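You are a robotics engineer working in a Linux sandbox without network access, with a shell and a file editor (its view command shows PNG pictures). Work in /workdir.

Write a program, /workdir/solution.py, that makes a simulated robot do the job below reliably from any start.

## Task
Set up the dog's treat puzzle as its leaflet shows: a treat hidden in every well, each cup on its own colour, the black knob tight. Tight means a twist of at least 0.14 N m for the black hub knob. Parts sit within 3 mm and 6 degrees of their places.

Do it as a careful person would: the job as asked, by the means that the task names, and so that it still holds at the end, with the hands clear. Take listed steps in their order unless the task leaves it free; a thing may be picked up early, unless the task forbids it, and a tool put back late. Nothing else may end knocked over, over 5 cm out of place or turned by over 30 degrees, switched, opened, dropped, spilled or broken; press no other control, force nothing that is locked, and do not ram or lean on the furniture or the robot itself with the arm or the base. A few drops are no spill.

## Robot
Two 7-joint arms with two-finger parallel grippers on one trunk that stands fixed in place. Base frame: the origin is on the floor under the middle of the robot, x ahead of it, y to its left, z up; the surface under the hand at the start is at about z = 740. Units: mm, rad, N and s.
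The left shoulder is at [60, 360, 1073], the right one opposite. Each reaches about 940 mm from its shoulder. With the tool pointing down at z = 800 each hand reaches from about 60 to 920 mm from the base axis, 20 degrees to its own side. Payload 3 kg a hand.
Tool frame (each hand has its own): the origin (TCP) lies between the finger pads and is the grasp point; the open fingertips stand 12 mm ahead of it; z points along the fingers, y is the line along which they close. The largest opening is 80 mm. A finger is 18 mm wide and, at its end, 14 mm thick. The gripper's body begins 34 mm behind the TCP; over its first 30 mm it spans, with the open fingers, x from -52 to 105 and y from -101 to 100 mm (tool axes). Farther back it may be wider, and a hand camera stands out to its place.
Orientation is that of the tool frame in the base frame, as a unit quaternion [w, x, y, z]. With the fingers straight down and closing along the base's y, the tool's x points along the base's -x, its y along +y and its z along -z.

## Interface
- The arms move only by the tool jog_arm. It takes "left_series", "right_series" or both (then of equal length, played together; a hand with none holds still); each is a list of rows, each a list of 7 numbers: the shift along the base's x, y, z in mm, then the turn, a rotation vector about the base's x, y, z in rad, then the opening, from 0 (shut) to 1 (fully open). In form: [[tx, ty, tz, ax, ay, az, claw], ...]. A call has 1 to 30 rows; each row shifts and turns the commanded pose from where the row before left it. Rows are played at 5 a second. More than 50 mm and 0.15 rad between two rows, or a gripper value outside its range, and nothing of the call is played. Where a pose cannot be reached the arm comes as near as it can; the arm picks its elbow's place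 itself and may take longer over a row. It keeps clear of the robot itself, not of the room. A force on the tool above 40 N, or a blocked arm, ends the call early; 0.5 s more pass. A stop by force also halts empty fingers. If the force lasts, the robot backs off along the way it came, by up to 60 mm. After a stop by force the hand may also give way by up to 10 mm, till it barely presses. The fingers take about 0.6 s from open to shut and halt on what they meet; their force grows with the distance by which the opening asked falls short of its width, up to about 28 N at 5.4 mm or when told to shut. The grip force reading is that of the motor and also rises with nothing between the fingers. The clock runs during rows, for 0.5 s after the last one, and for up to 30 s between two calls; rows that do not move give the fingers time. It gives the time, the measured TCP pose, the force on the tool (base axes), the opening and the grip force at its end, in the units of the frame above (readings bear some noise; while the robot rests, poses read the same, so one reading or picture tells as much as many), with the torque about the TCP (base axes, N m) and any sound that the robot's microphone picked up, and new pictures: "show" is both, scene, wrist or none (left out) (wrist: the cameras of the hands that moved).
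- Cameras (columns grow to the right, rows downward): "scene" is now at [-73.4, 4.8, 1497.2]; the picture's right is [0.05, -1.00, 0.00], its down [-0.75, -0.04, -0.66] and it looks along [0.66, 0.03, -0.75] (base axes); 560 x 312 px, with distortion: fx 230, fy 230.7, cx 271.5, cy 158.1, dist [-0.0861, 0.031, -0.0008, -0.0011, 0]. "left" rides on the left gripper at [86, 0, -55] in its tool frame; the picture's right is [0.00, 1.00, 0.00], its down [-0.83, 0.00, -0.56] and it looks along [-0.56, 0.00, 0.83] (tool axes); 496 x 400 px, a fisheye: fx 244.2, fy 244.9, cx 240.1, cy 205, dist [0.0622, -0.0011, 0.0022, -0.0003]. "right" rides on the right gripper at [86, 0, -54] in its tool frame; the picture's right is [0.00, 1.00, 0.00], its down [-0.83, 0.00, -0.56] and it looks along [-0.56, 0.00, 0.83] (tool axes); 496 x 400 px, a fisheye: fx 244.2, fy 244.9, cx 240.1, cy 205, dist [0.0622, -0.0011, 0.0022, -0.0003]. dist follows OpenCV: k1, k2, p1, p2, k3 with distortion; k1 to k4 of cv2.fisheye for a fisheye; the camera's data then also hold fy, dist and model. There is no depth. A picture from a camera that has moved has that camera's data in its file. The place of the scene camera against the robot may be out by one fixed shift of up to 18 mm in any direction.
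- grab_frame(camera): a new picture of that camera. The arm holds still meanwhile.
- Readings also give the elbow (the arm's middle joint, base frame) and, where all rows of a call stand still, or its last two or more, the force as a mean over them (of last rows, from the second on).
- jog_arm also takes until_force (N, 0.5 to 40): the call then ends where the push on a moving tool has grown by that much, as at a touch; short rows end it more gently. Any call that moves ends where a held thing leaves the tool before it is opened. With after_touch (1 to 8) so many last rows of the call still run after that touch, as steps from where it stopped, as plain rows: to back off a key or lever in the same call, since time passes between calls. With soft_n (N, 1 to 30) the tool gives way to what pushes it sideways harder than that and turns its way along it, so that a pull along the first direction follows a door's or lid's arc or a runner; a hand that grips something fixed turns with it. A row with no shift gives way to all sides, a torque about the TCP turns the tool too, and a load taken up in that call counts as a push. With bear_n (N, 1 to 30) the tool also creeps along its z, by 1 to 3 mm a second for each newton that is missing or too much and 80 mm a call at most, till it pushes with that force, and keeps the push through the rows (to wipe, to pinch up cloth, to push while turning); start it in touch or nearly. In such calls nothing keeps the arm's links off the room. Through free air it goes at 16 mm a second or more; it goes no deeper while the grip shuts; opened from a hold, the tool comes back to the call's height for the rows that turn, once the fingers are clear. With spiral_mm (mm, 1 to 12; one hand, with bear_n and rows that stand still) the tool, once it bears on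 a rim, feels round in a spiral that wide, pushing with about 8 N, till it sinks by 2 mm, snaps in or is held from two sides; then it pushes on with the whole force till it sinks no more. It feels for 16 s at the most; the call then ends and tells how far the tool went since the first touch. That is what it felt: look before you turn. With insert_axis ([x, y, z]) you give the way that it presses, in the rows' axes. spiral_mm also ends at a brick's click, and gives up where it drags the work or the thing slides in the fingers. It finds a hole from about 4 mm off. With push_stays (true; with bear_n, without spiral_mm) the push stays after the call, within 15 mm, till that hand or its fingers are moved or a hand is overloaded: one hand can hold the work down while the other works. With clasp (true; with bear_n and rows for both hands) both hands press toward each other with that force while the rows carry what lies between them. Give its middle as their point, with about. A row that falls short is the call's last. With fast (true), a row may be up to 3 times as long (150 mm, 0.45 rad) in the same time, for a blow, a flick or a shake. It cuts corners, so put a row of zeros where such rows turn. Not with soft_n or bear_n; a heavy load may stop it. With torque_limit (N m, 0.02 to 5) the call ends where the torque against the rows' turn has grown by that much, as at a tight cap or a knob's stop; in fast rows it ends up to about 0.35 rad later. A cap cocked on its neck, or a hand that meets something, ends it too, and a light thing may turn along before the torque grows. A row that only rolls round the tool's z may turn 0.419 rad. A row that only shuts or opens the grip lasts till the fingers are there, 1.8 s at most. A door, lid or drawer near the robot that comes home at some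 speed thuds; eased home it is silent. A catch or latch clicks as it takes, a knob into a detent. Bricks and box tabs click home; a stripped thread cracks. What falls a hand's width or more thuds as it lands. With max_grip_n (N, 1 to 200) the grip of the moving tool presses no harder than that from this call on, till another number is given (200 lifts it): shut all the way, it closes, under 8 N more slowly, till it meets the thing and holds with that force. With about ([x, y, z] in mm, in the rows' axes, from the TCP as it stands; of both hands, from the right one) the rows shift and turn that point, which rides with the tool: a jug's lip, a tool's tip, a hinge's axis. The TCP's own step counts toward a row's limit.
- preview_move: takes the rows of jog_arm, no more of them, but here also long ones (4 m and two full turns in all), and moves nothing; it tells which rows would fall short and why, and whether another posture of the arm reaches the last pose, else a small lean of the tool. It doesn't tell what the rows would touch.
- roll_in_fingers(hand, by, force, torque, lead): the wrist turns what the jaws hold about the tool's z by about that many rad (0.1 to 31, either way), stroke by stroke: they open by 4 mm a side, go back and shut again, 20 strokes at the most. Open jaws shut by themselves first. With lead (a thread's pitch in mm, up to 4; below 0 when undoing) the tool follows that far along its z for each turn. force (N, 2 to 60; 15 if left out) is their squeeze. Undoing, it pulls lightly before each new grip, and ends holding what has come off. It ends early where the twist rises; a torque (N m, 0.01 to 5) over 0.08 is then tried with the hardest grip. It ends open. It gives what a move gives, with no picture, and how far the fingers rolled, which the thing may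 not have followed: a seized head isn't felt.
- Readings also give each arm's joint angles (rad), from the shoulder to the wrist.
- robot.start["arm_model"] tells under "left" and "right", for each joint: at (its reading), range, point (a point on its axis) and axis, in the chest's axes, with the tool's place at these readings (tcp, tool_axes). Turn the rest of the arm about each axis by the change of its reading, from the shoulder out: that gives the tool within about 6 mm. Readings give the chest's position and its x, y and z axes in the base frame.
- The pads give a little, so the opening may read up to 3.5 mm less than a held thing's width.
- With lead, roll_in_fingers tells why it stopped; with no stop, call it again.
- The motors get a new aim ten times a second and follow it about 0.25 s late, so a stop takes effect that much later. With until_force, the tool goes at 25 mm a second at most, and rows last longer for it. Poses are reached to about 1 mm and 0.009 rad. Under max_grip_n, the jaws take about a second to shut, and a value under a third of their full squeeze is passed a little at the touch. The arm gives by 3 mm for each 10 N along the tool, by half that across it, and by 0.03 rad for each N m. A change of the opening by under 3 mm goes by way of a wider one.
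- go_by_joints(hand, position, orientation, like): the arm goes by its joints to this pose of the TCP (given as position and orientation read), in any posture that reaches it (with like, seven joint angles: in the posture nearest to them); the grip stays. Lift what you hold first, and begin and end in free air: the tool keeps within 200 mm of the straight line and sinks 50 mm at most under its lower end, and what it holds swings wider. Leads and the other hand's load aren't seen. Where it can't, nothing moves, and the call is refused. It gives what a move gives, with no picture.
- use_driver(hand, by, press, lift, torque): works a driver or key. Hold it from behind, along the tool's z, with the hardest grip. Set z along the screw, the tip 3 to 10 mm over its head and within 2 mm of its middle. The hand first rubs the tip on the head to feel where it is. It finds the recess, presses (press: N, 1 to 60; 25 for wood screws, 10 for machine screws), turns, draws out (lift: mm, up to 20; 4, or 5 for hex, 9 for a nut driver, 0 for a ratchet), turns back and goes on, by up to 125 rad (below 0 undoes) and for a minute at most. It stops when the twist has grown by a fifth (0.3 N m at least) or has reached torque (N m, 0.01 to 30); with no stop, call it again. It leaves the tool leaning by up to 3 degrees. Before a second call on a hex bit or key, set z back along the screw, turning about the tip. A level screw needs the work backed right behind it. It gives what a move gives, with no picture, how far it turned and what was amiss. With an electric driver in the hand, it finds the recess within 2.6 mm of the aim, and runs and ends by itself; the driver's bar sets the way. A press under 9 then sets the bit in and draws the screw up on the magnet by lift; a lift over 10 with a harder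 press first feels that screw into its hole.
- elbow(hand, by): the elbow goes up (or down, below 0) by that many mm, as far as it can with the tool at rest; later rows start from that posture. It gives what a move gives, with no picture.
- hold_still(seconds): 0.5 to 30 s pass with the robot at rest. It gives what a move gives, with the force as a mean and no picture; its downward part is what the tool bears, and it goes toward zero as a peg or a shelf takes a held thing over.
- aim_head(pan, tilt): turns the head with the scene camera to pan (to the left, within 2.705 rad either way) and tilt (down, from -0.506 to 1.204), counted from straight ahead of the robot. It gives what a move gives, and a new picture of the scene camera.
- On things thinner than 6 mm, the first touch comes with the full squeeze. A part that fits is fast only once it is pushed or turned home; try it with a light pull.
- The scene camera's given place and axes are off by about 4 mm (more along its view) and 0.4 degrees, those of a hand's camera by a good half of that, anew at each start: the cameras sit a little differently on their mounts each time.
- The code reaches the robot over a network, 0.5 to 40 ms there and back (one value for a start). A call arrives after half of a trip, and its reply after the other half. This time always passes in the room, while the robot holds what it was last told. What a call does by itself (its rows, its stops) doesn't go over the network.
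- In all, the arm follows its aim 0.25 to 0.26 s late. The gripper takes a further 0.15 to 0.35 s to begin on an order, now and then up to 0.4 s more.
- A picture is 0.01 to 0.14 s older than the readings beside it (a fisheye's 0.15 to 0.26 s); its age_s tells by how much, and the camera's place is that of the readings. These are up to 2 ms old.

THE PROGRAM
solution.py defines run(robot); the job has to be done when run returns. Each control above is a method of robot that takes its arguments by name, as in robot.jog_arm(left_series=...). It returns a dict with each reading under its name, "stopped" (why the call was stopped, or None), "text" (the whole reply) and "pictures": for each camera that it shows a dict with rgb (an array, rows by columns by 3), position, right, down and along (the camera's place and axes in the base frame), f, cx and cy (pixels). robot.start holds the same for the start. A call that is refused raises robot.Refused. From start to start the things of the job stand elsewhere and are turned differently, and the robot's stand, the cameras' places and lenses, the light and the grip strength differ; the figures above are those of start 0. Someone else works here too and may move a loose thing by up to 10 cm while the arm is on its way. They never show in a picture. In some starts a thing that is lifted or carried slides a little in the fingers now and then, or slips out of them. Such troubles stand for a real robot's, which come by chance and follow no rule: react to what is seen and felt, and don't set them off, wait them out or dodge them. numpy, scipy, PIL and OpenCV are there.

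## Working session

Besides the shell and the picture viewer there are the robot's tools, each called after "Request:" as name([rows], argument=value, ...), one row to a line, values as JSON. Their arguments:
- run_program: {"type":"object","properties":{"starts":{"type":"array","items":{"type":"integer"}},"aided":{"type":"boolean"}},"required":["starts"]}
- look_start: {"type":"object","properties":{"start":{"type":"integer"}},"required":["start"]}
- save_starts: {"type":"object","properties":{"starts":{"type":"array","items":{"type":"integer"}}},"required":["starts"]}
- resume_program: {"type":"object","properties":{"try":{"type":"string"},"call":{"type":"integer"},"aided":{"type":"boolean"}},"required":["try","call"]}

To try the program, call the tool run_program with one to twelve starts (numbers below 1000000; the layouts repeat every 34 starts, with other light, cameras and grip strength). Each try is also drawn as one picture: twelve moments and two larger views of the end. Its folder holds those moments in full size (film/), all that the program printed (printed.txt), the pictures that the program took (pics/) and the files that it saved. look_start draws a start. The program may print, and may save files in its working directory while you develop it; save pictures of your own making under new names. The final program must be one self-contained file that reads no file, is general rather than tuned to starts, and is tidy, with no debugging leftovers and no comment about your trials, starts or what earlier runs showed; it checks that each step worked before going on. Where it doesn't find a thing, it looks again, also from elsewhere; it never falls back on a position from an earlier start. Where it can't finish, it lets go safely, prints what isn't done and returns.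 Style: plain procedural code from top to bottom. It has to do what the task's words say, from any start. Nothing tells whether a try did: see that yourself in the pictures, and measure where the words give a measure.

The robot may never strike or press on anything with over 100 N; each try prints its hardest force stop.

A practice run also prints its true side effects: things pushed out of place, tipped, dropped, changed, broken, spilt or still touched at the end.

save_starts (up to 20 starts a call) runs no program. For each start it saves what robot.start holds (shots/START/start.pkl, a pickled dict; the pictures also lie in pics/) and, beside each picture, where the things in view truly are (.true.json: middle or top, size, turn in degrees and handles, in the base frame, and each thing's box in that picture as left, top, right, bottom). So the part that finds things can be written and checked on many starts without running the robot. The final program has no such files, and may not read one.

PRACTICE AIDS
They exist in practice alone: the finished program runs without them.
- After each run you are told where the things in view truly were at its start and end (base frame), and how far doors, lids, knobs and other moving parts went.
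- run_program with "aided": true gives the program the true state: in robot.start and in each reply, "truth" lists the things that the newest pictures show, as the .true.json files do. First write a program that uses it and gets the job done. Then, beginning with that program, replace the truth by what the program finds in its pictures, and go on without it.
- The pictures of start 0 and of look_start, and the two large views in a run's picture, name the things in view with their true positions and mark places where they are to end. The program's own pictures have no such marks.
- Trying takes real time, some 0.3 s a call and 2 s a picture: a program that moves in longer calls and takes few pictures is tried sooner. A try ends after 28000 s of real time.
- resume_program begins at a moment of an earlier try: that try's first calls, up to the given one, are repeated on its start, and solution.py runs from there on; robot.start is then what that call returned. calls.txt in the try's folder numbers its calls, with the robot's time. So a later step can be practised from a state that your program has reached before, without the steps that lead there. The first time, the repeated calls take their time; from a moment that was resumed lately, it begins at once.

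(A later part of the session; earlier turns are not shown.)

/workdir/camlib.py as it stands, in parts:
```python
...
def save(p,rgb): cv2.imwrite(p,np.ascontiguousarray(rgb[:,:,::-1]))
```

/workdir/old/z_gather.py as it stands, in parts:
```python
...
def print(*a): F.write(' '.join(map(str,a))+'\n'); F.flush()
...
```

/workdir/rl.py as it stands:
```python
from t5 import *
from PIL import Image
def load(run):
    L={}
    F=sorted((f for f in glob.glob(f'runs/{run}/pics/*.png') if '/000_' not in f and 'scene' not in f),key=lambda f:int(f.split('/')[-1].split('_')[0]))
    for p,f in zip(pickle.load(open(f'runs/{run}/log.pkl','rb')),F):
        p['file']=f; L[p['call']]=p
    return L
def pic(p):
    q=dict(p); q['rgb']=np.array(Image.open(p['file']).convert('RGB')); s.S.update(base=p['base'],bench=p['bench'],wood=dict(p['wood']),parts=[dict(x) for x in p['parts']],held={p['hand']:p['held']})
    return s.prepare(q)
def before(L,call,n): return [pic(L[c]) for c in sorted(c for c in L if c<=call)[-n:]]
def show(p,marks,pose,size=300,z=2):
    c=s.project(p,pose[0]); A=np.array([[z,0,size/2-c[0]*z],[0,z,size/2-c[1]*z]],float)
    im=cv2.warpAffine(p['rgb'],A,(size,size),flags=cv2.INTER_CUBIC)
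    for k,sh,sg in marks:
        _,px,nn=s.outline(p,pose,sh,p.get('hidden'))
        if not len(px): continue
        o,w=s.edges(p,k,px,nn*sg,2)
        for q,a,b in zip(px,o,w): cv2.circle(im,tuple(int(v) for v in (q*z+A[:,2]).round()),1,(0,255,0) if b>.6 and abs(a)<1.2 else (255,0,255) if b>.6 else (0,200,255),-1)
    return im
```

Request:
run_program(starts=[288,289,290,291,292,293,294,295,296,297,298,299], aided=false)

```text
start 288: the program ran to its end; ended at 1221 s after 787 calls; force stops 0; side effects: none; picture: runs/032_start288/film.png
truly, at the start (base frame, mm): liver treat middle [483.0, -8.0, 757.0], turned 25.0 degrees; liver treat middle [375.0, 59.0, 748.0], turned -152.0 degrees; liver treat middle [480.0, 363.0, 757.0], turned 108.0 degrees; liver treat middle [445.0, 182.0, 748.0], turned 84.0 degrees; liver treat middle [386.0, 106.0, 748.0], turned 67.0 degrees; liver treat middle [498.0, -234.0, 757.0], turned -3.0 degrees; liver treat middle [444.0, -130.0, 748.0], turned -129.0 degrees; red hiding cup middle [720.0, -153.0, 766.0], turned -90.0 degrees; yellow hiding cup middle [720.0, -228.0, 766.0], turned -90.0 degrees; green hiding cup middle [805.0, -267.0, 762.0], turned -127.0 degrees; orange sliding cover middle [585.0, 267.0, 764.0], turned -90.0 degrees; white locking peg middle [407.0, -21.0, 762.0], turned 150.0 degrees; orange sliding cover middle [406.0, 265.0, 755.0], turned 25.0 degrees; white locking peg middle [625.0, -233.0, 771.0], turned -90.0 degrees; purple spinner wheel middle [710.0, 302.0, 759.0], turned -90.0 degrees; black hub knob middle [439.0, -74.0, 749.0], turned -141.0 degrees
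truly, at the end (base frame, mm): red hiding cup middle [585.0, 85.0, 793.0], turned -30.0 degrees; yellow hiding cup middle [585.0, 17.0, 793.0], turned -90.0 degrees; green hiding cup middle [730.0, 51.0, 793.0], turned -113.0 degrees; orange sliding cover middle [705.0, 146.0, 791.0], turned -90.0 degrees; white locking peg middle [667.0, 146.0, 782.0], turned -120.0 degrees; orange sliding cover middle [705.0, -43.0, 791.0], turned 90.0 degrees; white locking peg middle [667.0, -44.0, 782.0], turned -120.0 degrees; purple spinner wheel middle [655.0, 51.0, 786.0], turned -90.0 degrees; black hub knob middle [654.0, 52.0, 806.0], turned -43.0 degrees
The puzzle is set up.

start 289: the program ran to its end; ended at 1242 s after 806 calls; force stops 0; side effects: none; picture: runs/032_start289/film.png
truly, at the start (base frame, mm): liver treat middle [487.0, 216.0, 757.0], turned 60.0 degrees; liver treat middle [414.0, -25.0, 748.0], turned 65.0 degrees; liver treat middle [505.0, 262.0, 757.0], turned 111.0 degrees; liver treat middle [481.0, -130.0, 757.0], turned -47.0 degrees; liver treat middle [491.0, 15.0, 757.0], turned 160.0 degrees; liver treat middle [474.0, 79.0, 757.0], turned -56.0 degrees; liver treat middle [423.0, 111.0, 748.0], turned 29.0 degrees; red hiding cup middle [720.0, -203.0, 766.0], turned -90.0 degrees; yellow hiding cup middle [807.0, -269.0, 762.0], turned 78.0 degrees; green hiding cup middle [788.0, -333.0, 766.0], turned 177.0 degrees; orange sliding cover middle [340.0, 65.0, 755.0], turned -90.0 degrees; white locking peg middle [398.0, -82.0, 762.0], turned -79.0 degrees; orange sliding cover middle [585.0, 297.0, 764.0], turned -90.0 degrees; white locking peg middle [476.0, -315.0, 771.0], turned -95.0 degrees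; purple spinner wheel middle [710.0, 252.0, 759.0], turned -90.0 degrees; black hub knob middle [489.0, -218.0, 757.0], turned -179.0 degrees
truly, at the end (base frame, mm): liver treat middle [729.0, 2.0, 767.0], turned 30.0 degrees; liver treat middle [584.0, 35.0, 767.0], turned 81.0 degrees; liver treat middle [586.0, -32.0, 767.0], turned -29.0 degrees; red hiding cup middle [584.0, 35.0, 793.0], turned -31.0 degrees; yellow hiding cup middle [584.0, -33.0, 793.0], turned 119.0 degrees; green hiding cup middle [729.0, 2.0, 793.0], turned -153.0 degrees; orange sliding cover middle [703.0, -93.0, 791.0], turned 90.0 degrees; white locking peg middle [666.0, 97.0, 782.0], turned 150.0 degrees; orange sliding cover middle [704.0, 96.0, 791.0], turned -90.0 degrees; white locking peg middle [665.0, -94.0, 782.0], turned -110.0 degrees; purple spinner wheel middle [654.0, 2.0, 786.0], turned -92.0 degrees; black hub knob middle [653.0, 2.0, 806.0], turned -137.0 degrees
The puzzle is set up.

start 290: the program ran to its end; ended at 1243 s after 816 calls; force stops 0; side effects: none; picture: runs/032_start290/film.png
truly, at the start (base frame, mm): liver treat middle [498.0, 371.0, 757.0], turned 89.0 degrees; liver treat middle [395.0, 92.0, 748.0], turned -13.0 degrees; liver treat middle [369.0, 139.0, 748.0], turned -149.0 degrees; liver treat middle [443.0, -80.0, 748.0], turned -172.0 degrees; liver treat middle [509.0, 305.0, 757.0], turned -34.0 degrees; liver treat middle [477.0, 28.0, 757.0], turned 25.0 degrees; liver treat middle [469.0, 187.0, 757.0], turned -110.0 degrees; red hiding cup middle [805.0, -285.0, 762.0], turned 44.0 degrees; yellow hiding cup middle [492.0, -280.0, 766.0], turned 93.0 degrees; green hiding cup middle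 [720.0, -303.0, 766.0], turned -90.0 degrees; orange sliding cover middle [585.0, 267.0, 764.0], turned -90.0 degrees; white locking peg middle [465.0, -158.0, 771.0], turned 178.0 degrees; orange sliding cover middle [443.0, 313.0, 761.0], turned 115.0 degrees; white locking peg middle [793.0, -366.0, 762.0], turned 134.0 degrees; purple spinner wheel middle [710.0, 302.0, 759.0], turned -90.0 degrees; black hub knob middle [516.0, -148.0, 757.0], turned 179.0 degrees
truly, at the end (base frame, mm): red hiding cup middle [584.0, 87.0, 793.0], turned 147.0 degrees; yellow hiding cup middle [583.0, 18.0, 793.0], turned 93.0 degrees; green hiding cup middle [730.0, 53.0, 793.0], turned -105.0 degrees; orange sliding cover middle [704.0, 146.0, 791.0], turned -90.0 degrees; white locking peg middle [666.0, 146.0, 782.0], turned -77.0 degrees; orange sliding cover middle [704.0, -43.0, 791.0], turned 90.0 degrees; white locking peg middle [666.0, -44.0, 782.0], turned 119.0 degrees; purple spinner wheel middle [654.0, 52.0, 786.0], turned -91.0 degrees; black hub knob middle [654.0, 52.0, 806.0], turned -167.0 degrees
The puzzle is set up.

start 291: the program ran to its end; ended at 1748 s after 1058 calls; force stops 0; side effects: none; picture: runs/032_start291/film.png
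truly, at the start (base frame, mm): liver treat middle [482.0, 91.0, 748.0], turned 71.0 degrees; liver treat middle [539.0, 119.0, 751.0], turned 83.0 degrees; liver treat middle [464.0, 156.0, 748.0], turned -35.0 degrees; liver treat middle [585.0, 261.0, 757.0], turned 6.0 degrees; liver treat middle [612.0, 44.0, 757.0], turned 152.0 degrees; liver treat middle [575.0, -106.0, 757.0], turned 92.0 degrees; liver treat middle [540.0, -52.0, 751.0], turned 95.0 degrees; red hiding cup middle [579.0, -167.0, 766.0], turned 69.0 degrees; yellow hiding cup middle [905.0, -307.0, 762.0], turned -67.0 degrees; green hiding cup middle [820.0, -303.0, 766.0], turned -90.0 degrees; orange sliding cover middle [529.0, 27.0, 755.0], turned 59.0 degrees; white locking peg middle [725.0, -163.0, 771.0], turned -90.0 degrees; orange sliding cover middle [596.0, 169.0, 764.0], turned 171.0 degrees; white locking peg middle [438.0, -28.0, 762.0], turned 117.0 degrees; purple spinner wheel middle [810.0, 302.0, 759.0], turned -90.0 degrees; black hub knob middle [588.0, -273.0, 757.0], turned 171.0 degrees
truly, at the end (base frame, mm): liver treat middle [685.0, 87.0, 767.0], turned 102.0 degrees; liver treat middle [829.0, 53.0, 767.0], turned 12.0 degrees; liver treat middle [684.0, 18.0, 767.0], turned 136.0 degrees; red hiding cup middle [684.0, 87.0, 793.0], turned 129.0 degrees; yellow hiding cup middle [683.0, 17.0, 793.0], turned -5.0 degrees; green hiding cup middle [829.0, 52.0, 793.0], turned -105.0 degrees; orange sliding cover middle [805.0, -42.0, 791.0], turned 90.0 degrees; white locking peg middle [766.0, 147.0, 782.0], turned 4.0 degrees; orange sliding cover middle [805.0, 147.0, 791.0], turned -90.0 degrees; white locking peg middle [767.0, -43.0, 782.0], turned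 3.0 degrees; purple spinner wheel middle [754.0, 52.0, 786.0], turned -91.0 degrees; black hub knob middle [754.0, 52.0, 806.0], turned -156.0 degrees
The puzzle is set up.

start 292: the program ran to its end; ended at 1230 s after 815 calls; force stops 0; side effects: none; picture: runs/032_start292/film.png
truly, at the start (base frame, mm): liver treat middle [495.0, 65.0, 757.0], turned 17.0 degrees; liver treat middle [366.0, -29.0, 748.0], turned -65.0 degrees; liver treat middle [371.0, 58.0, 748.0], turned -36.0 degrees; liver treat middle [383.0, 173.0, 748.0], turned 148.0 degrees; liver treat middle [496.0, -161.0, 757.0], turned -24.0 degrees; liver treat middle [489.0, -74.0, 757.0], turned -139.0 degrees; liver treat middle [466.0, -213.0, 757.0], turned -33.0 degrees; red hiding cup middle [805.0, -292.0, 762.0], turned -166.0 degrees; yellow hiding cup middle [720.0, -228.0, 766.0], turned -90.0 degrees; green hiding cup middle [720.0, -303.0, 766.0], turned -90.0 degrees; orange sliding cover middle [449.0, 204.0, 762.0], turned -76.0 degrees; white locking peg middle [377.0, -84.0, 762.0], turned 98.0 degrees; orange sliding cover middle [471.0, 289.0, 764.0], turned 20.0 degrees; white locking peg middle [445.0, -49.0, 762.0], turned 82.0 degrees; purple spinner wheel middle [710.0, 302.0, 759.0], turned -90.0 degrees; black hub knob middle [505.0, -279.0, 757.0], turned -8.0 degrees
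truly, at the end (base frame, mm): red hiding cup middle [586.0, 85.0, 793.0], turned -61.0 degrees; yellow hiding cup middle [584.0, 17.0, 793.0], turned -91.0 degrees; green hiding cup middle [730.0, 51.0, 793.0], turned -105.0 degrees; orange sliding cover middle [705.0, 146.0, 791.0], turned -90.0 degrees; white locking peg middle [666.0, -44.0, 782.0], turned 173.0 degrees; orange sliding cover middle [705.0, -43.0, 791.0], turned 90.0 degrees; white locking peg middle [666.0, 147.0, 782.0], turned 172.0 degrees; purple spinner wheel middle [654.0, 52.0, 786.0], turned -92.0 degrees; black hub knob middle [654.0, 51.0, 806.0], turned 8.0 degrees
The puzzle is set up.

start 293: the program ran to its end; ended at 1404 s after 884 calls; force stops 0; side effects: none; picture: runs/032_start293/film.png
truly, at the start (base frame, mm): liver treat middle [580.0, 404.0, 757.0], turned -161.0 degrees; liver treat middle [546.0, -17.0, 752.0], turned -59.0 degrees; liver treat middle [599.0, 35.0, 757.0], turned 81.0 degrees; liver treat middle [601.0, 340.0, 757.0], turned 38.0 degrees; liver treat middle [474.0, 301.0, 748.0], turned 6.0 degrees; liver treat middle [490.0, 67.0, 748.0], turned 30.0 degrees; liver treat middle [432.0, 25.0, 748.0], turned -105.0 degrees; red hiding cup middle [578.0, -156.0, 766.0], turned 123.0 degrees; yellow hiding cup middle [820.0, -178.0, 766.0], turned -90.0 degrees; green hiding cup middle [884.0, -243.0, 766.0], turned -176.0 degrees; orange sliding cover middle [491.0, 213.0, 755.0], turned 154.0 degrees; white locking peg middle [488.0, 133.0, 762.0], turned -88.0 degrees; orange sliding cover middle [685.0, 397.0, 764.0], turned -90.0 degrees; white locking peg middle [613.0, -229.0, 771.0], turned 7.0 degrees;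 purple spinner wheel middle [810.0, 352.0, 759.0], turned -90.0 degrees; black hub knob middle [589.0, 176.0, 757.0], turned 46.0 degrees
truly, at the end (base frame, mm): red hiding cup middle [685.0, 135.0, 793.0], turned 154.0 degrees; yellow hiding cup middle [684.0, 68.0, 793.0], turned -90.0 degrees; green hiding cup middle [829.0, 101.0, 793.0], turned -86.0 degrees; orange sliding cover middle [804.0, 7.0, 791.0], turned -90.0 degrees; white locking peg middle [766.0, 197.0, 782.0], turned -13.0 degrees; orange sliding cover middle [805.0, 196.0, 791.0], turned -90.0 degrees; white locking peg middle [767.0, 7.0, 782.0], turned -38.0 degrees; purple spinner wheel middle [754.0, 102.0, 786.0], turned -90.0 degrees; black hub knob middle [754.0, 102.0, 806.0], turned 49.0 degrees
The puzzle is set up.

start 294: the program ran to its end; ended at 1487 s after 912 calls; force stops 0; side effects: none; picture: runs/032_start294/film.png
truly, at the start (base frame, mm): liver treat middle [448.0, -45.0, 748.0], turned -171.0 degrees; liver treat middle [443.0, -3.0, 751.0], turned 93.0 degrees; liver treat middle [509.0, 208.0, 757.0], turned 7.0 degrees; liver treat middle [360.0, 22.0, 748.0], turned -12.0 degrees; liver treat middle [396.0, -25.0, 748.0], turned -78.0 degrees; liver treat middle [521.0, -231.0, 757.0], turned 57.0 degrees; liver treat middle [360.0, -108.0, 748.0], turned 46.0 degrees; red hiding cup middle [720.0, -253.0, 766.0], turned -90.0 degrees; yellow hiding cup middle [720.0, -328.0, 766.0], turned -90.0 degrees; green hiding cup middle [818.0, -346.0, 757.0], turned 114.0 degrees; orange sliding cover middle [585.0, 167.0, 764.0], turned -90.0 degrees; white locking peg middle [417.0, -86.0, 751.0], turned -102.0 degrees;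 orange sliding cover middle [585.0, 247.0, 764.0], turned -90.0 degrees; white locking peg middle [468.0, -279.0, 771.0], turned 104.0 degrees; purple spinner wheel middle [710.0, 202.0, 759.0], turned -90.0 degrees; black hub knob middle [480.0, -347.0, 757.0], turned 127.0 degrees
truly, at the end (base frame, mm): liver treat middle [585.0, -15.0, 767.0], turned -111.0 degrees; liver treat middle [729.0, -50.0, 767.0], turned -27.0 degrees; red hiding cup middle [585.0, -15.0, 793.0], turned -30.0 degrees; yellow hiding cup middle [584.0, -83.0, 793.0], turned -75.0 degrees; green hiding cup middle [730.0, -49.0, 793.0], turned 99.0 degrees; orange sliding cover middle [704.0, 46.0, 791.0], turned -90.0 degrees; white locking peg middle [666.0, 45.0, 782.0], turned 68.0 degrees; orange sliding cover middle [705.0, -144.0, 791.0], turned -90.0 degrees; white locking peg middle [666.0, -144.0, 782.0], turned 74.0 degrees; purple spinner wheel middle [655.0, -48.0, 786.0], turned -91.0 degrees; black hub knob middle [654.0, -49.0, 806.0], turned 161.0 degrees
The puzzle is set up.

start 295: the program ran to its end; ended at 1273 s after 829 calls; force stops 0; side effects: none; picture: runs/032_start295/film.png
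truly, at the start (base frame, mm): liver treat middle [464.0, 238.0, 757.0], turned -8.0 degrees; liver treat middle [372.0, -54.0, 748.0], turned -59.0 degrees; liver treat middle [515.0, -241.0, 757.0], turned -64.0 degrees; liver treat middle [444.0, 70.0, 748.0], turned -14.0 degrees; liver treat middle [486.0, -25.0, 757.0], turned -43.0 degrees; liver treat middle [422.0, -172.0, 748.0], turned 57.0 degrees; liver treat middle [448.0, -79.0, 748.0], turned 96.0 degrees; red hiding cup middle [720.0, -253.0, 766.0], turned -90.0 degrees; yellow hiding cup middle [892.0, -350.0, 757.0], turned -173.0 degrees; green hiding cup middle [374.0, -309.0, 757.0], turned 154.0 degrees; orange sliding cover middle [585.0, 167.0, 764.0], turned -90.0 degrees; white locking peg middle [493.0, -108.0, 771.0], turned -27.0 degrees; orange sliding cover middle [431.0, 148.0, 755.0], turned -94.0 degrees; white locking peg middle [625.0, -333.0, 771.0], turned -90.0 degrees; purple spinner wheel middle [710.0, 202.0, 759.0], turned -90.0 degrees; black hub knob middle [545.0, -308.0, 757.0], turned -90.0 degrees
truly, at the end (base frame, mm): liver treat middle [586.0, -15.0, 767.0], turned -38.0 degrees; liver treat middle [730.0, -48.0, 767.0], turned -119.0 degrees; red hiding cup middle [587.0, -15.0, 793.0], turned -30.0 degrees; yellow hiding cup middle [585.0, -83.0, 793.0], turned -157.0 degrees; green hiding cup middle [730.0, -49.0, 793.0], turned 123.0 degrees; orange sliding cover middle [706.0, 46.0, 791.0], turned -90.0 degrees; white locking peg middle [667.0, -144.0, 782.0], turned -102.0 degrees; orange sliding cover middle [705.0, -143.0, 791.0], turned 90.0 degrees; white locking peg middle [667.0, 46.0, 782.0], turned -105.0 degrees; purple spinner wheel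 middle [655.0, -48.0, 786.0], turned -90.0 degrees; black hub knob middle [655.0, -49.0, 806.0], turned -60.0 degrees
The puzzle is set up.

start 296: the program ran to its end; ended at 1269 s after 798 calls; force stops 0; side effects: none; picture: runs/032_start296/film.png
truly, at the start (base frame, mm): liver treat middle [508.0, 335.0, 757.0], turned 154.0 degrees; liver treat middle [492.0, -220.0, 757.0], turned 22.0 degrees; liver treat middle [384.0, 92.0, 748.0], turned 45.0 degrees; liver treat middle [444.0, -36.0, 748.0], turned 68.0 degrees; liver treat middle [403.0, -156.0, 748.0], turned -61.0 degrees; liver treat middle [504.0, -149.0, 757.0], turned 175.0 degrees; liver treat middle [446.0, -95.0, 751.0], turned -89.0 degrees; red hiding cup middle [720.0, -203.0, 766.0], turned -90.0 degrees; yellow hiding cup middle [879.0, -294.0, 757.0], turned 27.0 degrees; green hiding cup middle [720.0, -353.0, 766.0], turned -90.0 degrees; orange sliding cover middle [443.0, 209.0, 761.0], turned 129.0 degrees; white locking peg middle [498.0, 3.0, 771.0], turned 132.0 degrees; orange sliding cover middle [585.0, 297.0, 764.0], turned -90.0 degrees; white locking peg middle [816.0, -279.0, 762.0], turned -27.0 degrees; purple spinner wheel middle [710.0, 252.0, 759.0], turned -90.0 degrees; black hub knob middle [516.0, -321.0, 757.0], turned -42.0 degrees
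truly, at the end (base frame, mm): liver treat middle [585.0, -33.0, 767.0], turned 124.0 degrees; liver treat middle [729.0, 1.0, 767.0], turned -61.0 degrees; liver treat middle [584.0, 35.0, 767.0], turned -5.0 degrees; red hiding cup middle [585.0, 36.0, 793.0], turned -30.0 degrees; yellow hiding cup middle [584.0, -33.0, 793.0], turned 43.0 degrees; green hiding cup middle [730.0, 2.0, 793.0], turned -105.0 degrees; orange sliding cover middle [705.0, 96.0, 791.0], turned -90.0 degrees; white locking peg middle [666.0, 96.0, 782.0], turned -138.0 degrees; orange sliding cover middle [705.0, -93.0, 791.0], turned -90.0 degrees; white locking peg middle [666.0, -93.0, 782.0], turned -57.0 degrees; purple spinner wheel middle [654.0, 2.0, 786.0], turned -90.0 degrees; black hub knob middle [654.0, 2.0, 806.0], turned -11.0 degrees
The puzzle is set up.

start 297: the program ran to its end; ended at 1211 s after 799 calls; force stops 0; side effects: none; picture: runs/032_start297/film.png
truly, at the start (base frame, mm): liver treat middle [478.0, 49.0, 748.0], turned -35.0 degrees; liver treat middle [407.0, -40.0, 748.0], turned -109.0 degrees; liver treat middle [420.0, 141.0, 748.0], turned -130.0 degrees; liver treat middle [495.0, -213.0, 748.0], turned 170.0 degrees; liver treat middle [552.0, -71.0, 757.0], turned 113.0 degrees; liver treat middle [543.0, -133.0, 757.0], turned -115.0 degrees; liver treat middle [431.0, 45.0, 748.0], turned 26.0 degrees; red hiding cup middle [896.0, -315.0, 757.0], turned -9.0 degrees; yellow hiding cup middle [770.0, -328.0, 766.0], turned -90.0 degrees; green hiding cup middle [558.0, -341.0, 766.0], turned 141.0 degrees; orange sliding cover middle [467.0, -113.0, 755.0], turned -84.0 degrees; white locking peg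 middle [675.0, -263.0, 771.0], turned -90.0 degrees; orange sliding cover middle [502.0, 214.0, 762.0], turned 104.0 degrees; white locking peg middle [675.0, -333.0, 771.0], turned -90.0 degrees; purple spinner wheel middle [760.0, 202.0, 759.0], turned -90.0 degrees; black hub knob middle [554.0, -235.0, 757.0], turned 31.0 degrees
truly, at the end (base frame, mm): liver treat middle [633.0, -84.0, 767.0], turned -125.0 degrees; liver treat middle [632.0, -14.0, 767.0], turned -160.0 degrees; liver treat middle [777.0, -48.0, 767.0], turned -5.0 degrees; red hiding cup middle [633.0, -15.0, 793.0], turned 81.0 degrees; yellow hiding cup middle [633.0, -83.0, 793.0], turned -75.0 degrees; green hiding cup middle [778.0, -49.0, 793.0], turned 126.0 degrees; orange sliding cover middle [753.0, -144.0, 791.0], turned -90.0 degrees; white locking peg middle [714.0, 47.0, 782.0], turned -123.0 degrees; orange sliding cover middle [753.0, 46.0, 791.0], turned 90.0 degrees; white locking peg middle [714.0, -144.0, 782.0], turned -105.0 degrees; purple spinner wheel middle [703.0, -49.0, 786.0], turned -90.0 degrees; black hub knob middle [702.0, -49.0, 806.0], turned 47.0 degrees
The puzzle is set up.

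start 298: the program ran to its end; ended at 1233 s after 781 calls; force stops 0; side effects: none; picture: runs/032_start298/film.png
truly, at the start (base frame, mm): liver treat middle [399.0, 199.0, 748.0], turned -143.0 degrees; liver treat middle [457.0, 277.0, 748.0], turned 66.0 degrees; liver treat middle [515.0, 348.0, 757.0], turned 46.0 degrees; liver treat middle [544.0, -35.0, 757.0], turned 110.0 degrees; liver treat middle [548.0, 413.0, 757.0], turned -78.0 degrees; liver treat middle [553.0, 200.0, 757.0], turned 54.0 degrees; liver treat middle [450.0, 153.0, 748.0], turned 104.0 degrees; red hiding cup middle [524.0, 75.0, 766.0], turned -174.0 degrees; yellow hiding cup middle [770.0, -128.0, 766.0], turned -90.0 degrees; green hiding cup middle [835.0, -210.0, 766.0], turned 90.0 degrees; orange sliding cover middle [635.0, 367.0, 764.0], turned -90.0 degrees; white locking peg middle [463.0, 95.0, 762.0], turned 36.0 degrees; orange sliding cover middle [635.0, 447.0, 764.0], turned -90.0 degrees; white locking peg middle [847.0, -147.0, 762.0], turned 105.0 degrees; purple spinner wheel middle [760.0, 402.0, 759.0], turned -90.0 degrees; black hub knob middle [428.0, 8.0, 749.0], turned -47.0 degrees
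truly, at the end (base frame, mm): red hiding cup middle [634.0, 185.0, 793.0], turned -129.0 degrees; yellow hiding cup middle [635.0, 118.0, 793.0], turned -90.0 degrees; green hiding cup middle [781.0, 151.0, 793.0], turned 60.0 degrees; orange sliding cover middle [755.0, 246.0, 791.0], turned -90.0 degrees; white locking peg middle [717.0, 246.0, 782.0], turned 96.0 degrees; orange sliding cover middle [755.0, 57.0, 791.0], turned -90.0 degrees; white locking peg middle [717.0, 56.0, 782.0], turned 75.0 degrees; purple spinner wheel middle [704.0, 152.0, 786.0], turned -90.0 degrees; black hub knob middle [705.0, 152.0, 806.0], turned -17.0 degrees
The puzzle is set up.

start 299: the program ran to its end; ended at 1447 s after 921 calls; force stops 5, the hardest at 48 N; side effects: none; picture: runs/032_start299/film.png
truly, at the start (base frame, mm): liver treat middle [420.0, 142.0, 748.0], turned -63.0 degrees; liver treat middle [493.0, 357.0, 748.0], turned -62.0 degrees; liver treat middle [499.0, -101.0, 748.0], turned -77.0 degrees; liver treat middle [553.0, 62.0, 757.0], turned -56.0 degrees; liver treat middle [497.0, 82.0, 748.0], turned 131.0 degrees; liver treat middle [518.0, 2.0, 757.0], turned 41.0 degrees; liver treat middle [498.0, 142.0, 751.0], turned -89.0 degrees; red hiding cup middle [770.0, -103.0, 766.0], turned -90.0 degrees; yellow hiding cup middle [770.0, -178.0, 766.0], turned -90.0 degrees; green hiding cup middle [857.0, -230.0, 762.0], turned 147.0 degrees; orange sliding cover middle [515.0, 200.0, 764.0], turned 86.0 degrees; white locking peg middle [569.0, -133.0, 771.0], turned 6.0 degrees; orange sliding cover middle [635.0, 397.0, 764.0], turned -90.0 degrees; white locking peg middle [877.0, -155.0, 762.0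], turned -75.0 degrees; purple spinner wheel middle [760.0, 352.0, 759.0], turned -90.0 degrees; black hub knob middle [523.0, -151.0, 757.0], turned 157.0 degrees
truly, at the end (base frame, mm): red hiding cup middle [632.0, 135.0, 793.0], turned -30.0 degrees; yellow hiding cup middle [631.0, 69.0, 793.0], turned -90.0 degrees; green hiding cup middle [776.0, 102.0, 793.0], turned 165.0 degrees; orange sliding cover middle [751.0, 197.0, 791.0], turned 90.0 degrees; white locking peg middle [713.0, 8.0, 782.0], turned -39.0 degrees; orange sliding cover middle [751.0, 7.0, 791.0], turned -90.0 degrees; white locking peg middle [713.0, 196.0, 782.0], turned -89.0 degrees; purple spinner wheel middle [701.0, 103.0, 786.0], turned -90.0 degrees; black hub knob middle [701.0, 102.0, 806.0], turned 155.0 degrees
The puzzle is set up.
```

```bash
cd /workdir; ls runs/032_start299 | head; head -c 600 runs/032_start299/calls.txt; echo; grep -n -i "force on\|blocked\|above 40\|overload" runs/032_start299/calls.txt | cut -c1-300 | head -20; wc runs/032_start299/calls.txt; cat runs/032_start299/printed.txt
```

```text
calls.txt
film
film.png
pics
printed.txt
solution.py
1 3.1 s jog_arm
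2 3.1 s preview_move
3 6.9 s jog_arm
4 6.9 s grab_frame
5 7.1 s preview_move
6 10.2 s jog_arm
7 10.2 s grab_frame
8 10.4 s preview_move
9 14.2 s jog_arm
10 14.2 s grab_frame
11 14.3 s preview_move
12 17.5 s jog_arm
13 17.5 s grab_frame
14 17.6 s preview_move
15 20.8 s jog_arm
16 20.8 s grab_frame
17 20.9 s preview_move
18 24.1 s jog_arm
19 24.1 s grab_frame
20 25.9 s preview_move
21 29.7 s jog_arm
22 29.7 s grab_frame
23 30.0 s preview_move
24 33.2 s jog_arm
25 33.2 s grab_frame
26 33.4 s preview_move
27 38.4 s jog_arm
28 38.4 s grab_frame
29 38.5 s preview_move
30 41.0 s jog_a
  921  3684 20324 runs/032_start299/calls.txt
The puzzle is set up.
```

View /workdir/runs/032_start299/film.png

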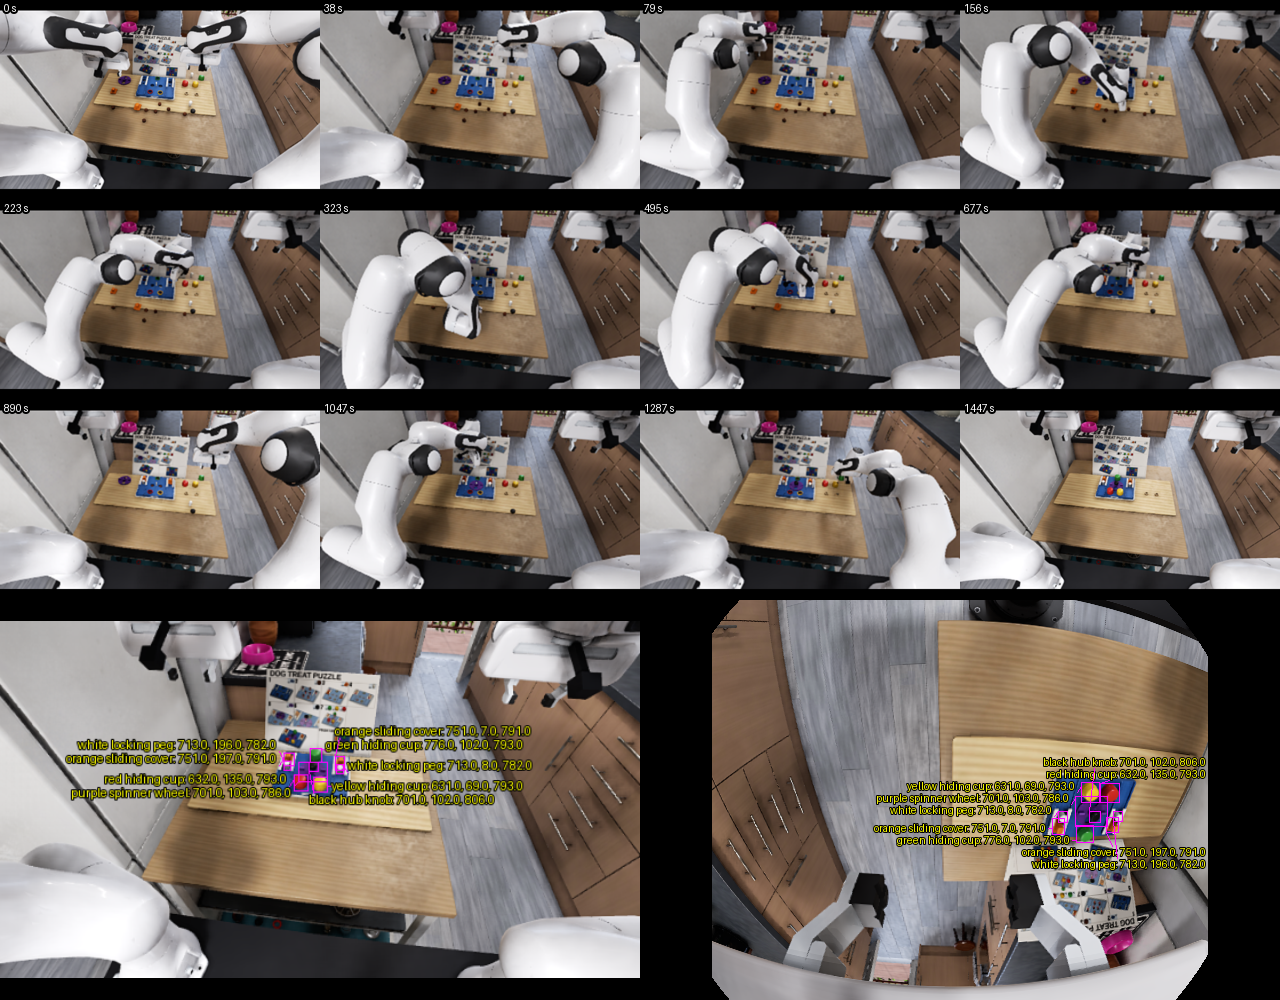

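```bash
cd /workdir; cat src/z_dev.py; ls runs/032_start299/pics | head -5; ls runs/032_start299/pics | wc -l; awk '{printf "%s", ($4=="jog_arm"?"j":$4=="preview_move"?"p":$4=="grab_frame"?"G":$4=="go_by_joints"?"B":$4=="roll_in_fingers"?"R":"?"); if (NR%100==0) printf " %d %s\n", $1,$2}' runs/032_start299/calls.txt
```

```text
# ================= development only
import pickle, time, traceback
np.set_printoptions(precision=1, suppress=True, linewidth=200)
_F = open('log.txt', 'w'); _PICS = []; _D = dict(depth=0, calls=0, truth=None, t=0)
def log(*a):
    _F.write(f"{_D['t']:6.1f} #{_D['calls']} " + ' ' * _D['depth'] + ' '.join(map(str, a)) + '\n'); _F.flush()
def _kind(name):
    w = name.split(); return w[0] if w[-1] == 'cup' else w[-1]
def _rel(p): return np.asarray(p) - (S['bench'][0] if 'bench' in S else 0)
def _true(kind, p):
    T = [t for t in _D['truth'] or [] if kind in t['name'] and 'centre' in t]
    if not T: return ''
    t = min(T, key=lambda t: norm(np.array(t['centre']) - p))
    return f"err{p - np.array(t['centre'])} t{t['tilt']} y{t['yaw']}"
def _show(v):
    if isinstance(v, tuple) and len(v) == 2 and isinstance(v[1], np.ndarray) and v[1].shape == (3, 3):
        R = v[1] @ DOWN if v[1][2, 2] < -0.3 else v[1]; l, y = lean_and_yaw(R)
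        return f"({_rel(v[0]) if norm(v[0]) > 400 else v[0]} l{norm(l) / DEG:.0f} y{y / DEG:.1f})"
        if 'rgb' in v: return 'pic'
        if 'kind' in v: return f"{v['kind']}{_show(v['pose'])} s{v.get('score', 0):.2f} {_true(v['kind'], v['pose'][0])}"
        return '{' + ' '.join(f'{k}:{_show(x)}' for k, x in v.items()) + '}'
    if isinstance(v, (list, tuple)): return '[' + ' '.join(map(_show, v)) + ']'
    if isinstance(v, float): return f'{v:.1f}'
    return str(v)
class _Robot:
    def __init__(self, robot): self.robot = robot; self.start = robot.start; self.Refused = robot.Refused
    def __getattr__(self, name):
        def call(**kw):
            _D['calls'] += 1
            try: r = getattr(self.robot, name)(**kw)
            except self.Refused as e: log('REFUSED', name, e); raise
            _D['t'] = r.get('time', _D['t'])
            if r.get('truth'): _D['truth'] = r['truth']['things'] if isinstance(r['truth'], dict) else r['truth']
            known = ('time', 'left_', 'right_', 'chest', 'head', 'left j', 'right j')
            text = ' / '.join(l for l in r['text'].split('\n') if not l.startswith(known))
            h = kw.get('hand') or ('left' if 'left_series' in kw else 'right')
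            if 'left_joint angles' in r:
                _D.setdefault('q', []).append((_D['calls'], r['left_joint angles'], r['right_joint angles']))
                if 'bench' in S: _D['room'] = min(_D.get('room', 999), elbow_room('left', np.array([r['left_joint angles']]))[0])
            if name == 'preview_move':
                if 'fall short' in text: log('PREVIEW', text[:300])
            elif name != 'grab_frame' and (r.get('stopped') or name not in ('jog_arm', 'go_by_joints') or 'leant' in text or 'touch' in text or 'bear_n' in kw or 'sound' in text or 'short' in text):
                if 'changed by as much' in text: text = 'TOUCH ' + text.split('as the tool got')[-1]
                log('>', name, {k: v for k, v in kw.items() if 'series' not in k}, _rel(r[h + '_position']), 'F', r[h + '_ft_force'], 'T', r[h + '_wrist_torque'], 'w', r[h + '_grip_width'], '|', r.get('stopped') and 'STOP', text[:420])
            return r
        return call
def _wrap(name, after=None, before=False):
    f = globals()[name]
    def g(*a, **k):
        if before: log(name, *([before(*a)] if callable(before) else [_show(x) for x in a]))
        _D['depth'] += 1
        try: r = f(*a, **k)
        finally: _D['depth'] -= 1
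        note = after(r, *a, **k) if after else _show(r)
        if note is not None: log(name, '->', note)
        return r
    globals()[name] = g
def _pic(r, hand):
    _PICS.append(dict(call=_D['calls'], truth=_D['truth'], base=S['base'], bench=S['bench'], held=S['held'][hand], mount=S['mount'][hand], wood=dict(S['wood']),
                      parts=[dict(p) for p in S['parts']], **{k: v for k, v in r.items() if k not in ('rgb', 'free', 'colour', 'light', 'cues')}))
_fit = fit
def fit(*a, **k):
    r = _fit(*a, **k); _D.setdefault('shares', []).append(r[1]); del _D['shares'][:-4]; return r
def _q(n=1): return ' '.join(str(np.round(q * 100).astype(int)) for q in _D['shares'][-n:])
_wrap('look', _pic)
_wrap('fit_mount', lambda r, p, s: f"{S['base'][0]} yaw {lean_and_yaw(S['base'][1])[1] / DEG:.2f} mount {r[0]} {turn_vector(r[1]) / DEG} {_q()}")
_wrap('touch_deck'); _wrap('survey', before=True); _wrap('look_for_lost', before=True); _wrap('put_away', before=True)
_wrap('update', lambda r, p, m, radius: '\n        '.join([''] + [_show(q) for q in S['parts'] if not q['place']]) if radius > 200 else None)
_wrap('inspect', lambda r, h, p: h + ' ' + (_show(r[0]) if r[0] else 'GONE ' + _show(p)))
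_wrap('make_plan', lambda r, *a: r and f"{r['hand']} {_show(r['grip'])} o{r['opening']} {_show(r['relay'])}" or 'NONE')
_wrap('still_there', lambda r, h, p, _: f"{r[0] - p['pose'][0]} {_true(p['kind'], r[0])} {_q()} fill{_D.get('fill', 0):.2f}" if r else f"MOVED {_q()} fill{_D.get('fill', 0):.2f} {_true(p['kind'], p['pose'][0])}")
_wrap('pick', lambda r, p, plan, _: f"{r} w{S['reading'][plan['hand'] + '_grip_width']} {_show(S['held'][plan['hand']])}")
_wrap('check_hold', lambda r, p: f"{_show(S['held'][p['hand']][1])} pitch{np.arcsin(S['held'][p['hand']][1][1][0, 2]) / DEG:.1f} {_true(S['held'][p['hand']][0], compose(p['tool'], S['held'][p['hand']][1])[0])} {_q(4)}")
_wrap('follow_base', lambda r, p, *a: f"{r} {S['base'][0]} y{lean_and_yaw(S['base'][1])[1] / DEG:.2f} {_q()}")
_wrap('settle', lambda r, h, p, *a: f"{r} {tool(h)[0] - p[0]}" if not r or norm(tool(h)[0] - p[0]) > 1.2 else None)
_wrap('lower', lambda r, h, rel, *a: f"{r:.1f} {_show(rel)} xy{(compose(tool(h), S['held'][h][1])[0] - rel[0])[:2]}")
_wrap('travel', lambda r, h, e, *a: None if r else f"FAILED {h} {_show(e)} {_show(tool(h))} {S['reading'][h + '_joint angles']}")
_wrap('offset_of', lambda r, p, _: f"{p['kind']} {r and _show(r)} {_q()} fill{_D.get('fill', 0):.2f} goal-true {_true(p['kind'], p['pose'][0])}")
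_wrap('filled', lambda r, *a: _D.update(fill=r))
_wrap('bring', lambda *a: None, before=lambda k, p, b: f"{k} {p} barred {len(b)}")
_wrap('check', lambda r, k, p: None if r else f'NOT SET {k} {p}')
_wrap('on_thread'); _wrap('insert', lambda r, *a: None if r else 'INSERT FAILED')
_wrap('unwind', lambda r, h, *a: f"{h} {_show(tool(h))} {S['reading'][h + '_joint angles']}", before=lambda h, *a: f"{h} {_show(tool(h))} {S['reading'][h + '_joint angles']}")
for _n in ('reseat', 'locate_base', 'search', 'clear_hands', 'review', 'tighten', 'slide_home', 'screw_home'): _wrap(_n, lambda *a: None, before=True)
_wrap('turn_wheel', lambda *a: None, before=lambda w, y: f'{y / DEG:.1f}')
_wrap('ring_of', lambda r, c, p: f'{c} {r}')
_wrap('swing_elbow', lambda r, h, sw: f"{h} {len(sw)} {np.round(sw[-1], 2).tolist()} got {S['reading'][h + '_joint angles']}")
_wrap('turn_over', before=True); _wrap('take_over', lambda r, t, g: f"{S['reading'][t + '_grip_width']} {S['reading'][g + '_grip_width']} {_show(S['held'][t])}", before=True)
_wrap('put_down', lambda *a: None, before=True)
_run = run
def run(robot):
    t0 = time.time()
    try: _run(_Robot(robot))
    except Exception: log(traceback.format_exc()); print(traceback.format_exc()[-600:])
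    log('real', time.time() - t0, 'cpu', time.process_time(), 'room', _D.get('room')); pickle.dump(_PICS, open('log.pkl', 'wb'))
000_left.json
000_left.png
000_right.json
000_right.png
000_scene.json
328
jpjGpjGpjGpjGpjGpjGpjGpjGpjGpjGpjGjpjGpjGpjGpjGpjGpjBBjGpjGpjGpjGpjBBjGpjGjjjpjGpjGpjGjjjjjjjppppppp 100 160.9
pppppjGjjjjjjjjjpjGpjGpjGpjGpjGjjjjjppppppppppppjGjjjjjjjjpjGpjGpjGpjGpjGjjjjjjjjjjpjGjjjjjjjjjjpjGp 200 276.3
jGpjGpjGpjBBBjGjjjjjjjBBBBBBBpjGjjjjjjpjBBBjGpjGpjGjjjjjjjjpjGjjjjjjjjjjpjGpjGpjGpjGpjGjjjjjjppppppp 300 429.2
pppppjGjjjjjjjjjjpjGpjGpjGpjGpjGjjjjjjjjjjjppppppppppppjGjjjjjjjjjjpjGpjGpjGpjGpjGjjjjjjpppppppppppp 400 529.7
jGjjjjjjjjjjpjGpjGpjGpjGpjGpjGpjGjjjjjpjGjjjjjjjjjjjjjjjjjjjjpjGpjGpjGpjGpjGjjjjjjpjGjjjjjjjjjjjjjjj 500 659.4
jjjjpjGpjGpjGpjGpjGpjGjpjGpjGpjGjjjjjjpjGjjjjjjjjpjGpjGpjBBjGjBBBBBBBpjBBjBjGpjGpppjBBjGpjBjGpjBjGjB 600 836.6
BBBBBBpjGpjGpjGpjGpjGpjGjpjGpjGpjGpjGpjGpjGpjGpjGpjGpjGpjGpjGjjjjjjjjppppppppppjGjjjjjjjjjjpjGpjGpjG 700 980.0
pjGjpjGpjGpjGjjjjjjpjGjjjjjjjjpjGpjGpjGpjGpjGpjGpjGjjjjjjjpjGjjjjjjjjjjRjjRjjRjjRjjpjGpjGpjGpjGjpjGp 800 1274.6
jGpjGjjjjjpjGjjjjjjjjjjpjGpjGpjGpjGpjGpjGpjGjjjjjjpppjGjjjjjjpjGpjGpjGpjGpjGpjGpjGjjjjjjjjjpppppjGjj 900 1409.0
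jjjjjjjjpjGpjGpjGpjGj
```

```bash
cd /workdir; cat vw.py; sed -n 545,635p runs/032_start299/calls.txt | awk '{printf "%s:%s:%s  ", $1,$2,substr($4,1,4)}'; echo; ls runs/032_start299/pics | grep png | tr '\n' ' ' | cut -c1-3000; cat runs/032_start299/pics/004_*.json
```

```text
import sys; sys.path.insert(0,'/workdir')
from rl import *
L=load(sys.argv[1]); ims=[np.array(Image.open(L[int(c)]['file']).convert('RGB')) for c in sys.argv[2:]]
while len(ims)%3: ims.append(ims[0]*0)
Image.fromarray(np.vstack([np.hstack(ims[i:i+3]) for i in range(0,len(ims),3)])).save('/workdir/view/v.png')
545:742.0:jog_  546:742.7:jog_  547:744.1:jog_  548:745.4:jog_  549:751.6:jog_  550:751.9:prev  551:756.9:jog_  552:756.9:grab  553:757.4:prev  554:759.9:jog_  555:759.9:grab  556:766.0:prev  557:766.8:jog_  558:768.0:go_b  559:769.3:go_b  560:775.3:jog_  561:775.3:grab  562:776.3:jog_  563:777.5:go_b  564:778.6:go_b  565:779.6:go_b  566:780.8:go_b  567:782.0:go_b  568:783.2:go_b  569:786.3:go_b  570:787.9:prev  571:789.1:jog_  572:790.5:go_b  573:791.8:go_b  574:792.6:jog_  575:793.4:go_b  576:800.5:jog_  577:800.5:grab  578:803.9:prev  579:807.0:jog_  580:807.0:grab  581:811.2:prev  582:815.6:prev  583:816.8:prev  584:817.6:jog_  585:818.6:go_b  586:819.9:go_b  587:824.9:jog_  588:824.9:grab  589:825.3:prev  590:826.0:jog_  591:827.0:go_b  592:830.8:jog_  593:830.8:grab  594:831.1:prev  595:831.8:jog_  596:832.8:go_b  597:834.5:jog_  598:834.5:grab  599:835.3:jog_  600:836.6:go_b  601:837.9:go_b  602:839.9:go_b  603:841.2:go_b  604:842.3:go_b  605:843.5:go_b  606:844.8:go_b  607:845.1:prev  608:849.6:jog_  609:849.6:grab  610:850.0:prev  611:852.1:jog_  612:852.1:grab  613:852.3:prev  614:855.2:jog_  615:855.2:grab  616:855.4:prev  617:858.7:jog_  618:858.7:grab  619:858.8:prev  620:861.0:jog_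  621:861.0:grab  622:861.1:prev  623:864.5:jog_  624:864.5:grab  625:867.9:jog_  626:868.2:prev  627:874.0:jog_  628:874.0:grab  629:874.3:prev  630:877.5:jog_  631:877.5:grab  632:877.9:prev  633:881.6:jog_  634:881.6:grab  635:882.0:prev  
000_left.png 000_right.png 000_scene.png 005_right.png 008_right.png 012_right.png 015_right.png 019_right.png 022_right.png 026_right.png 030_right.png 034_right.png 037_right.png 041_right.png 046_left.png 049_left.png 053_left.png 056_left.png 060_left.png 067_left.png 071_left.png 074_left.png 078_left.png 085_left.png 088_left.png 096_left.png 099_left.png 103_left.png 126_left.png 139_left.png 142_left.png 146_left.png 149_left.png 153_left.png 173_left.png 185_left.png 188_left.png 191_left.png 195_left.png 198_left.png 212_left.png 226_left.png 230_left.png 233_left.png 236_left.png 244_left.png 263_left.png 277_left.png 280_left.png 283_left.png 295_left.png 308_left.png 312_left.png 315_left.png 318_left.png 321_left.png 342_left.png 356_left.png 359_left.png 362_left.png 365_left.png 368_left.png 394_left.png 408_left.png 411_left.png 414_left.png 417_left.png 420_left.png 441_left.png 454_left.png 458_left.png 461_left.png 464_left.png 467_left.png 470_left.png 473_left.png 482_left.png 506_left.png 509_left.png 512_left.png 515_left.png 518_left.png 527_left.png 550_left.png 553_left.png 557_left.png 560_left.png 563_left.png 566_left.png 570_right.png 573_right.png 577_right.png 586_right.png 598_left.png 601_left.png 607_left.png 624_left.png 627_left.png 635_left.png 640_left.png 645_left.png 657_left.png 660_left.png 663_left.png 666_left.png 669_left.png 672_left.png 676_right.png 679_right.png 682_right.png 685_right.png 688_right.png 692_right.png 695_right.png 698_right.png 701_right.png 704_right.png 707_right.png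 711_right.png 731_right.png 744_right.png 747_right.png 750_right.png 753_right.png 758_left.png 761_left.png 764_left.png 773_left.png 784_left.png 787_left.png 790_left.png 793_left.png 797_left.png 800_left.png 803_left.png 813_left.png 840_left.png 843_left.png 846_left.png 849_left.png 853_right.png 856_right.png 859_right.png 868_right.png 881_right.png 884_right.png 887_right.png 890_right.png 893_right.png 896_right.png 899_right.png 911_right.png 920_right.png 923_right.png 926_right.png 929_right.png 932_right.png 935_right.png 938_right.png 954_right.png 968_left.png 971_left.png 974_left.png 977_left.png cat: 'runs/032_start299/pics/004_*.json': No such file or directory
```

```bash
cd /workdir; python3 - <<'EOF'
import json, numpy as np
from PIL import Image
names='570_right 573_right 577_right 586_right 598_left 601_left 607_left 624_left 627_left 635_left 640_left 645_left 657_left 660_left 663_left'.split()
ims=[np.array(Image.open(f'runs/032_start299/pics/{n}.png').convert('RGB').resize((372,300))) for n in names[:12]]
Image.fromarray(np.vstack([np.hstack(ims[i:i+4]) for i in range(0,12,4)])).save('view/v.png')
for n in names:
    j=json.load(open(f'runs/032_start299/pics/{n}.json')); print(n,{k:np.round(j[k],2).tolist() for k in ('position','along','right') if k in j})
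EOF
```

```text
570_right {'position': [797.6, -164.6, 910.3], 'along': [0.8, -0.02, -0.6], 'right': [0.12, 0.98, 0.13]}
573_right {'position': [895.5, -251.8, 901.1], 'along': [-0.48, 0.29, -0.83], 'right': [-0.51, -0.86, -0.0]}
577_right {'position': [804.6, -225.6, 845.2], 'along': [0.59, 0.59, -0.55], 'right': [-0.71, 0.71, -0.0]}
586_right {'position': [630.3, 146.4, 880.3], 'along': [0.72, 0.43, -0.55], 'right': [-0.51, 0.86, 0.0]}
598_left {'position': [694.7, 207.7, 929.4], 'along': [0.55, -0.13, -0.82], 'right': [0.24, 0.97, 0.01]}
601_left {'position': [634.7, 133.7, 887.9], 'along': [0.8, 0.03, -0.6], 'right': [-0.12, 0.98, -0.13]}
607_left {'position': [188.2, 564.3, 903.4], 'along': [0.37, -0.37, -0.85], 'right': [0.93, 0.2, 0.32]}
624_left {'position': [242.2, 402.2, 899.9], 'along': [0.46, 0.32, -0.83], 'right': [-0.58, 0.81, -0.0]}
627_left {'position': [232.5, 510.1, 929.8], 'along': [0.48, -0.3, -0.83], 'right': [0.53, 0.85, 0.0]}
635_left {'position': [761.5, 409.7, 921.2], 'along': [0.43, -0.36, -0.83], 'right': [0.64, 0.77, -0.0]}
640_left {'position': [894.1, 455.9, 953.4], 'along': [-0.36, -0.43, -0.83], 'right': [0.77, -0.64, -0.0]}
645_left {'position': [852.2, 548.2, 958.9], 'along': [-0.3, -0.47, -0.83], 'right': [0.84, -0.55, 0.0]}
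657_left {'position': [625.3, 547.8, 958.1], 'along': [0.34, -0.44, -0.83], 'right': [0.79, 0.61, -0.0]}
660_left {'position': [432.0, 538.1, 957.7], 'along': [0.4, -0.4, -0.83], 'right': [0.71, 0.71, 0.0]}
663_left {'position': [601.7, 415.9, 1031.5], 'along': [0.56, 0.0, -0.83], 'right': [-0.0, 1.0, 0.0]}
```

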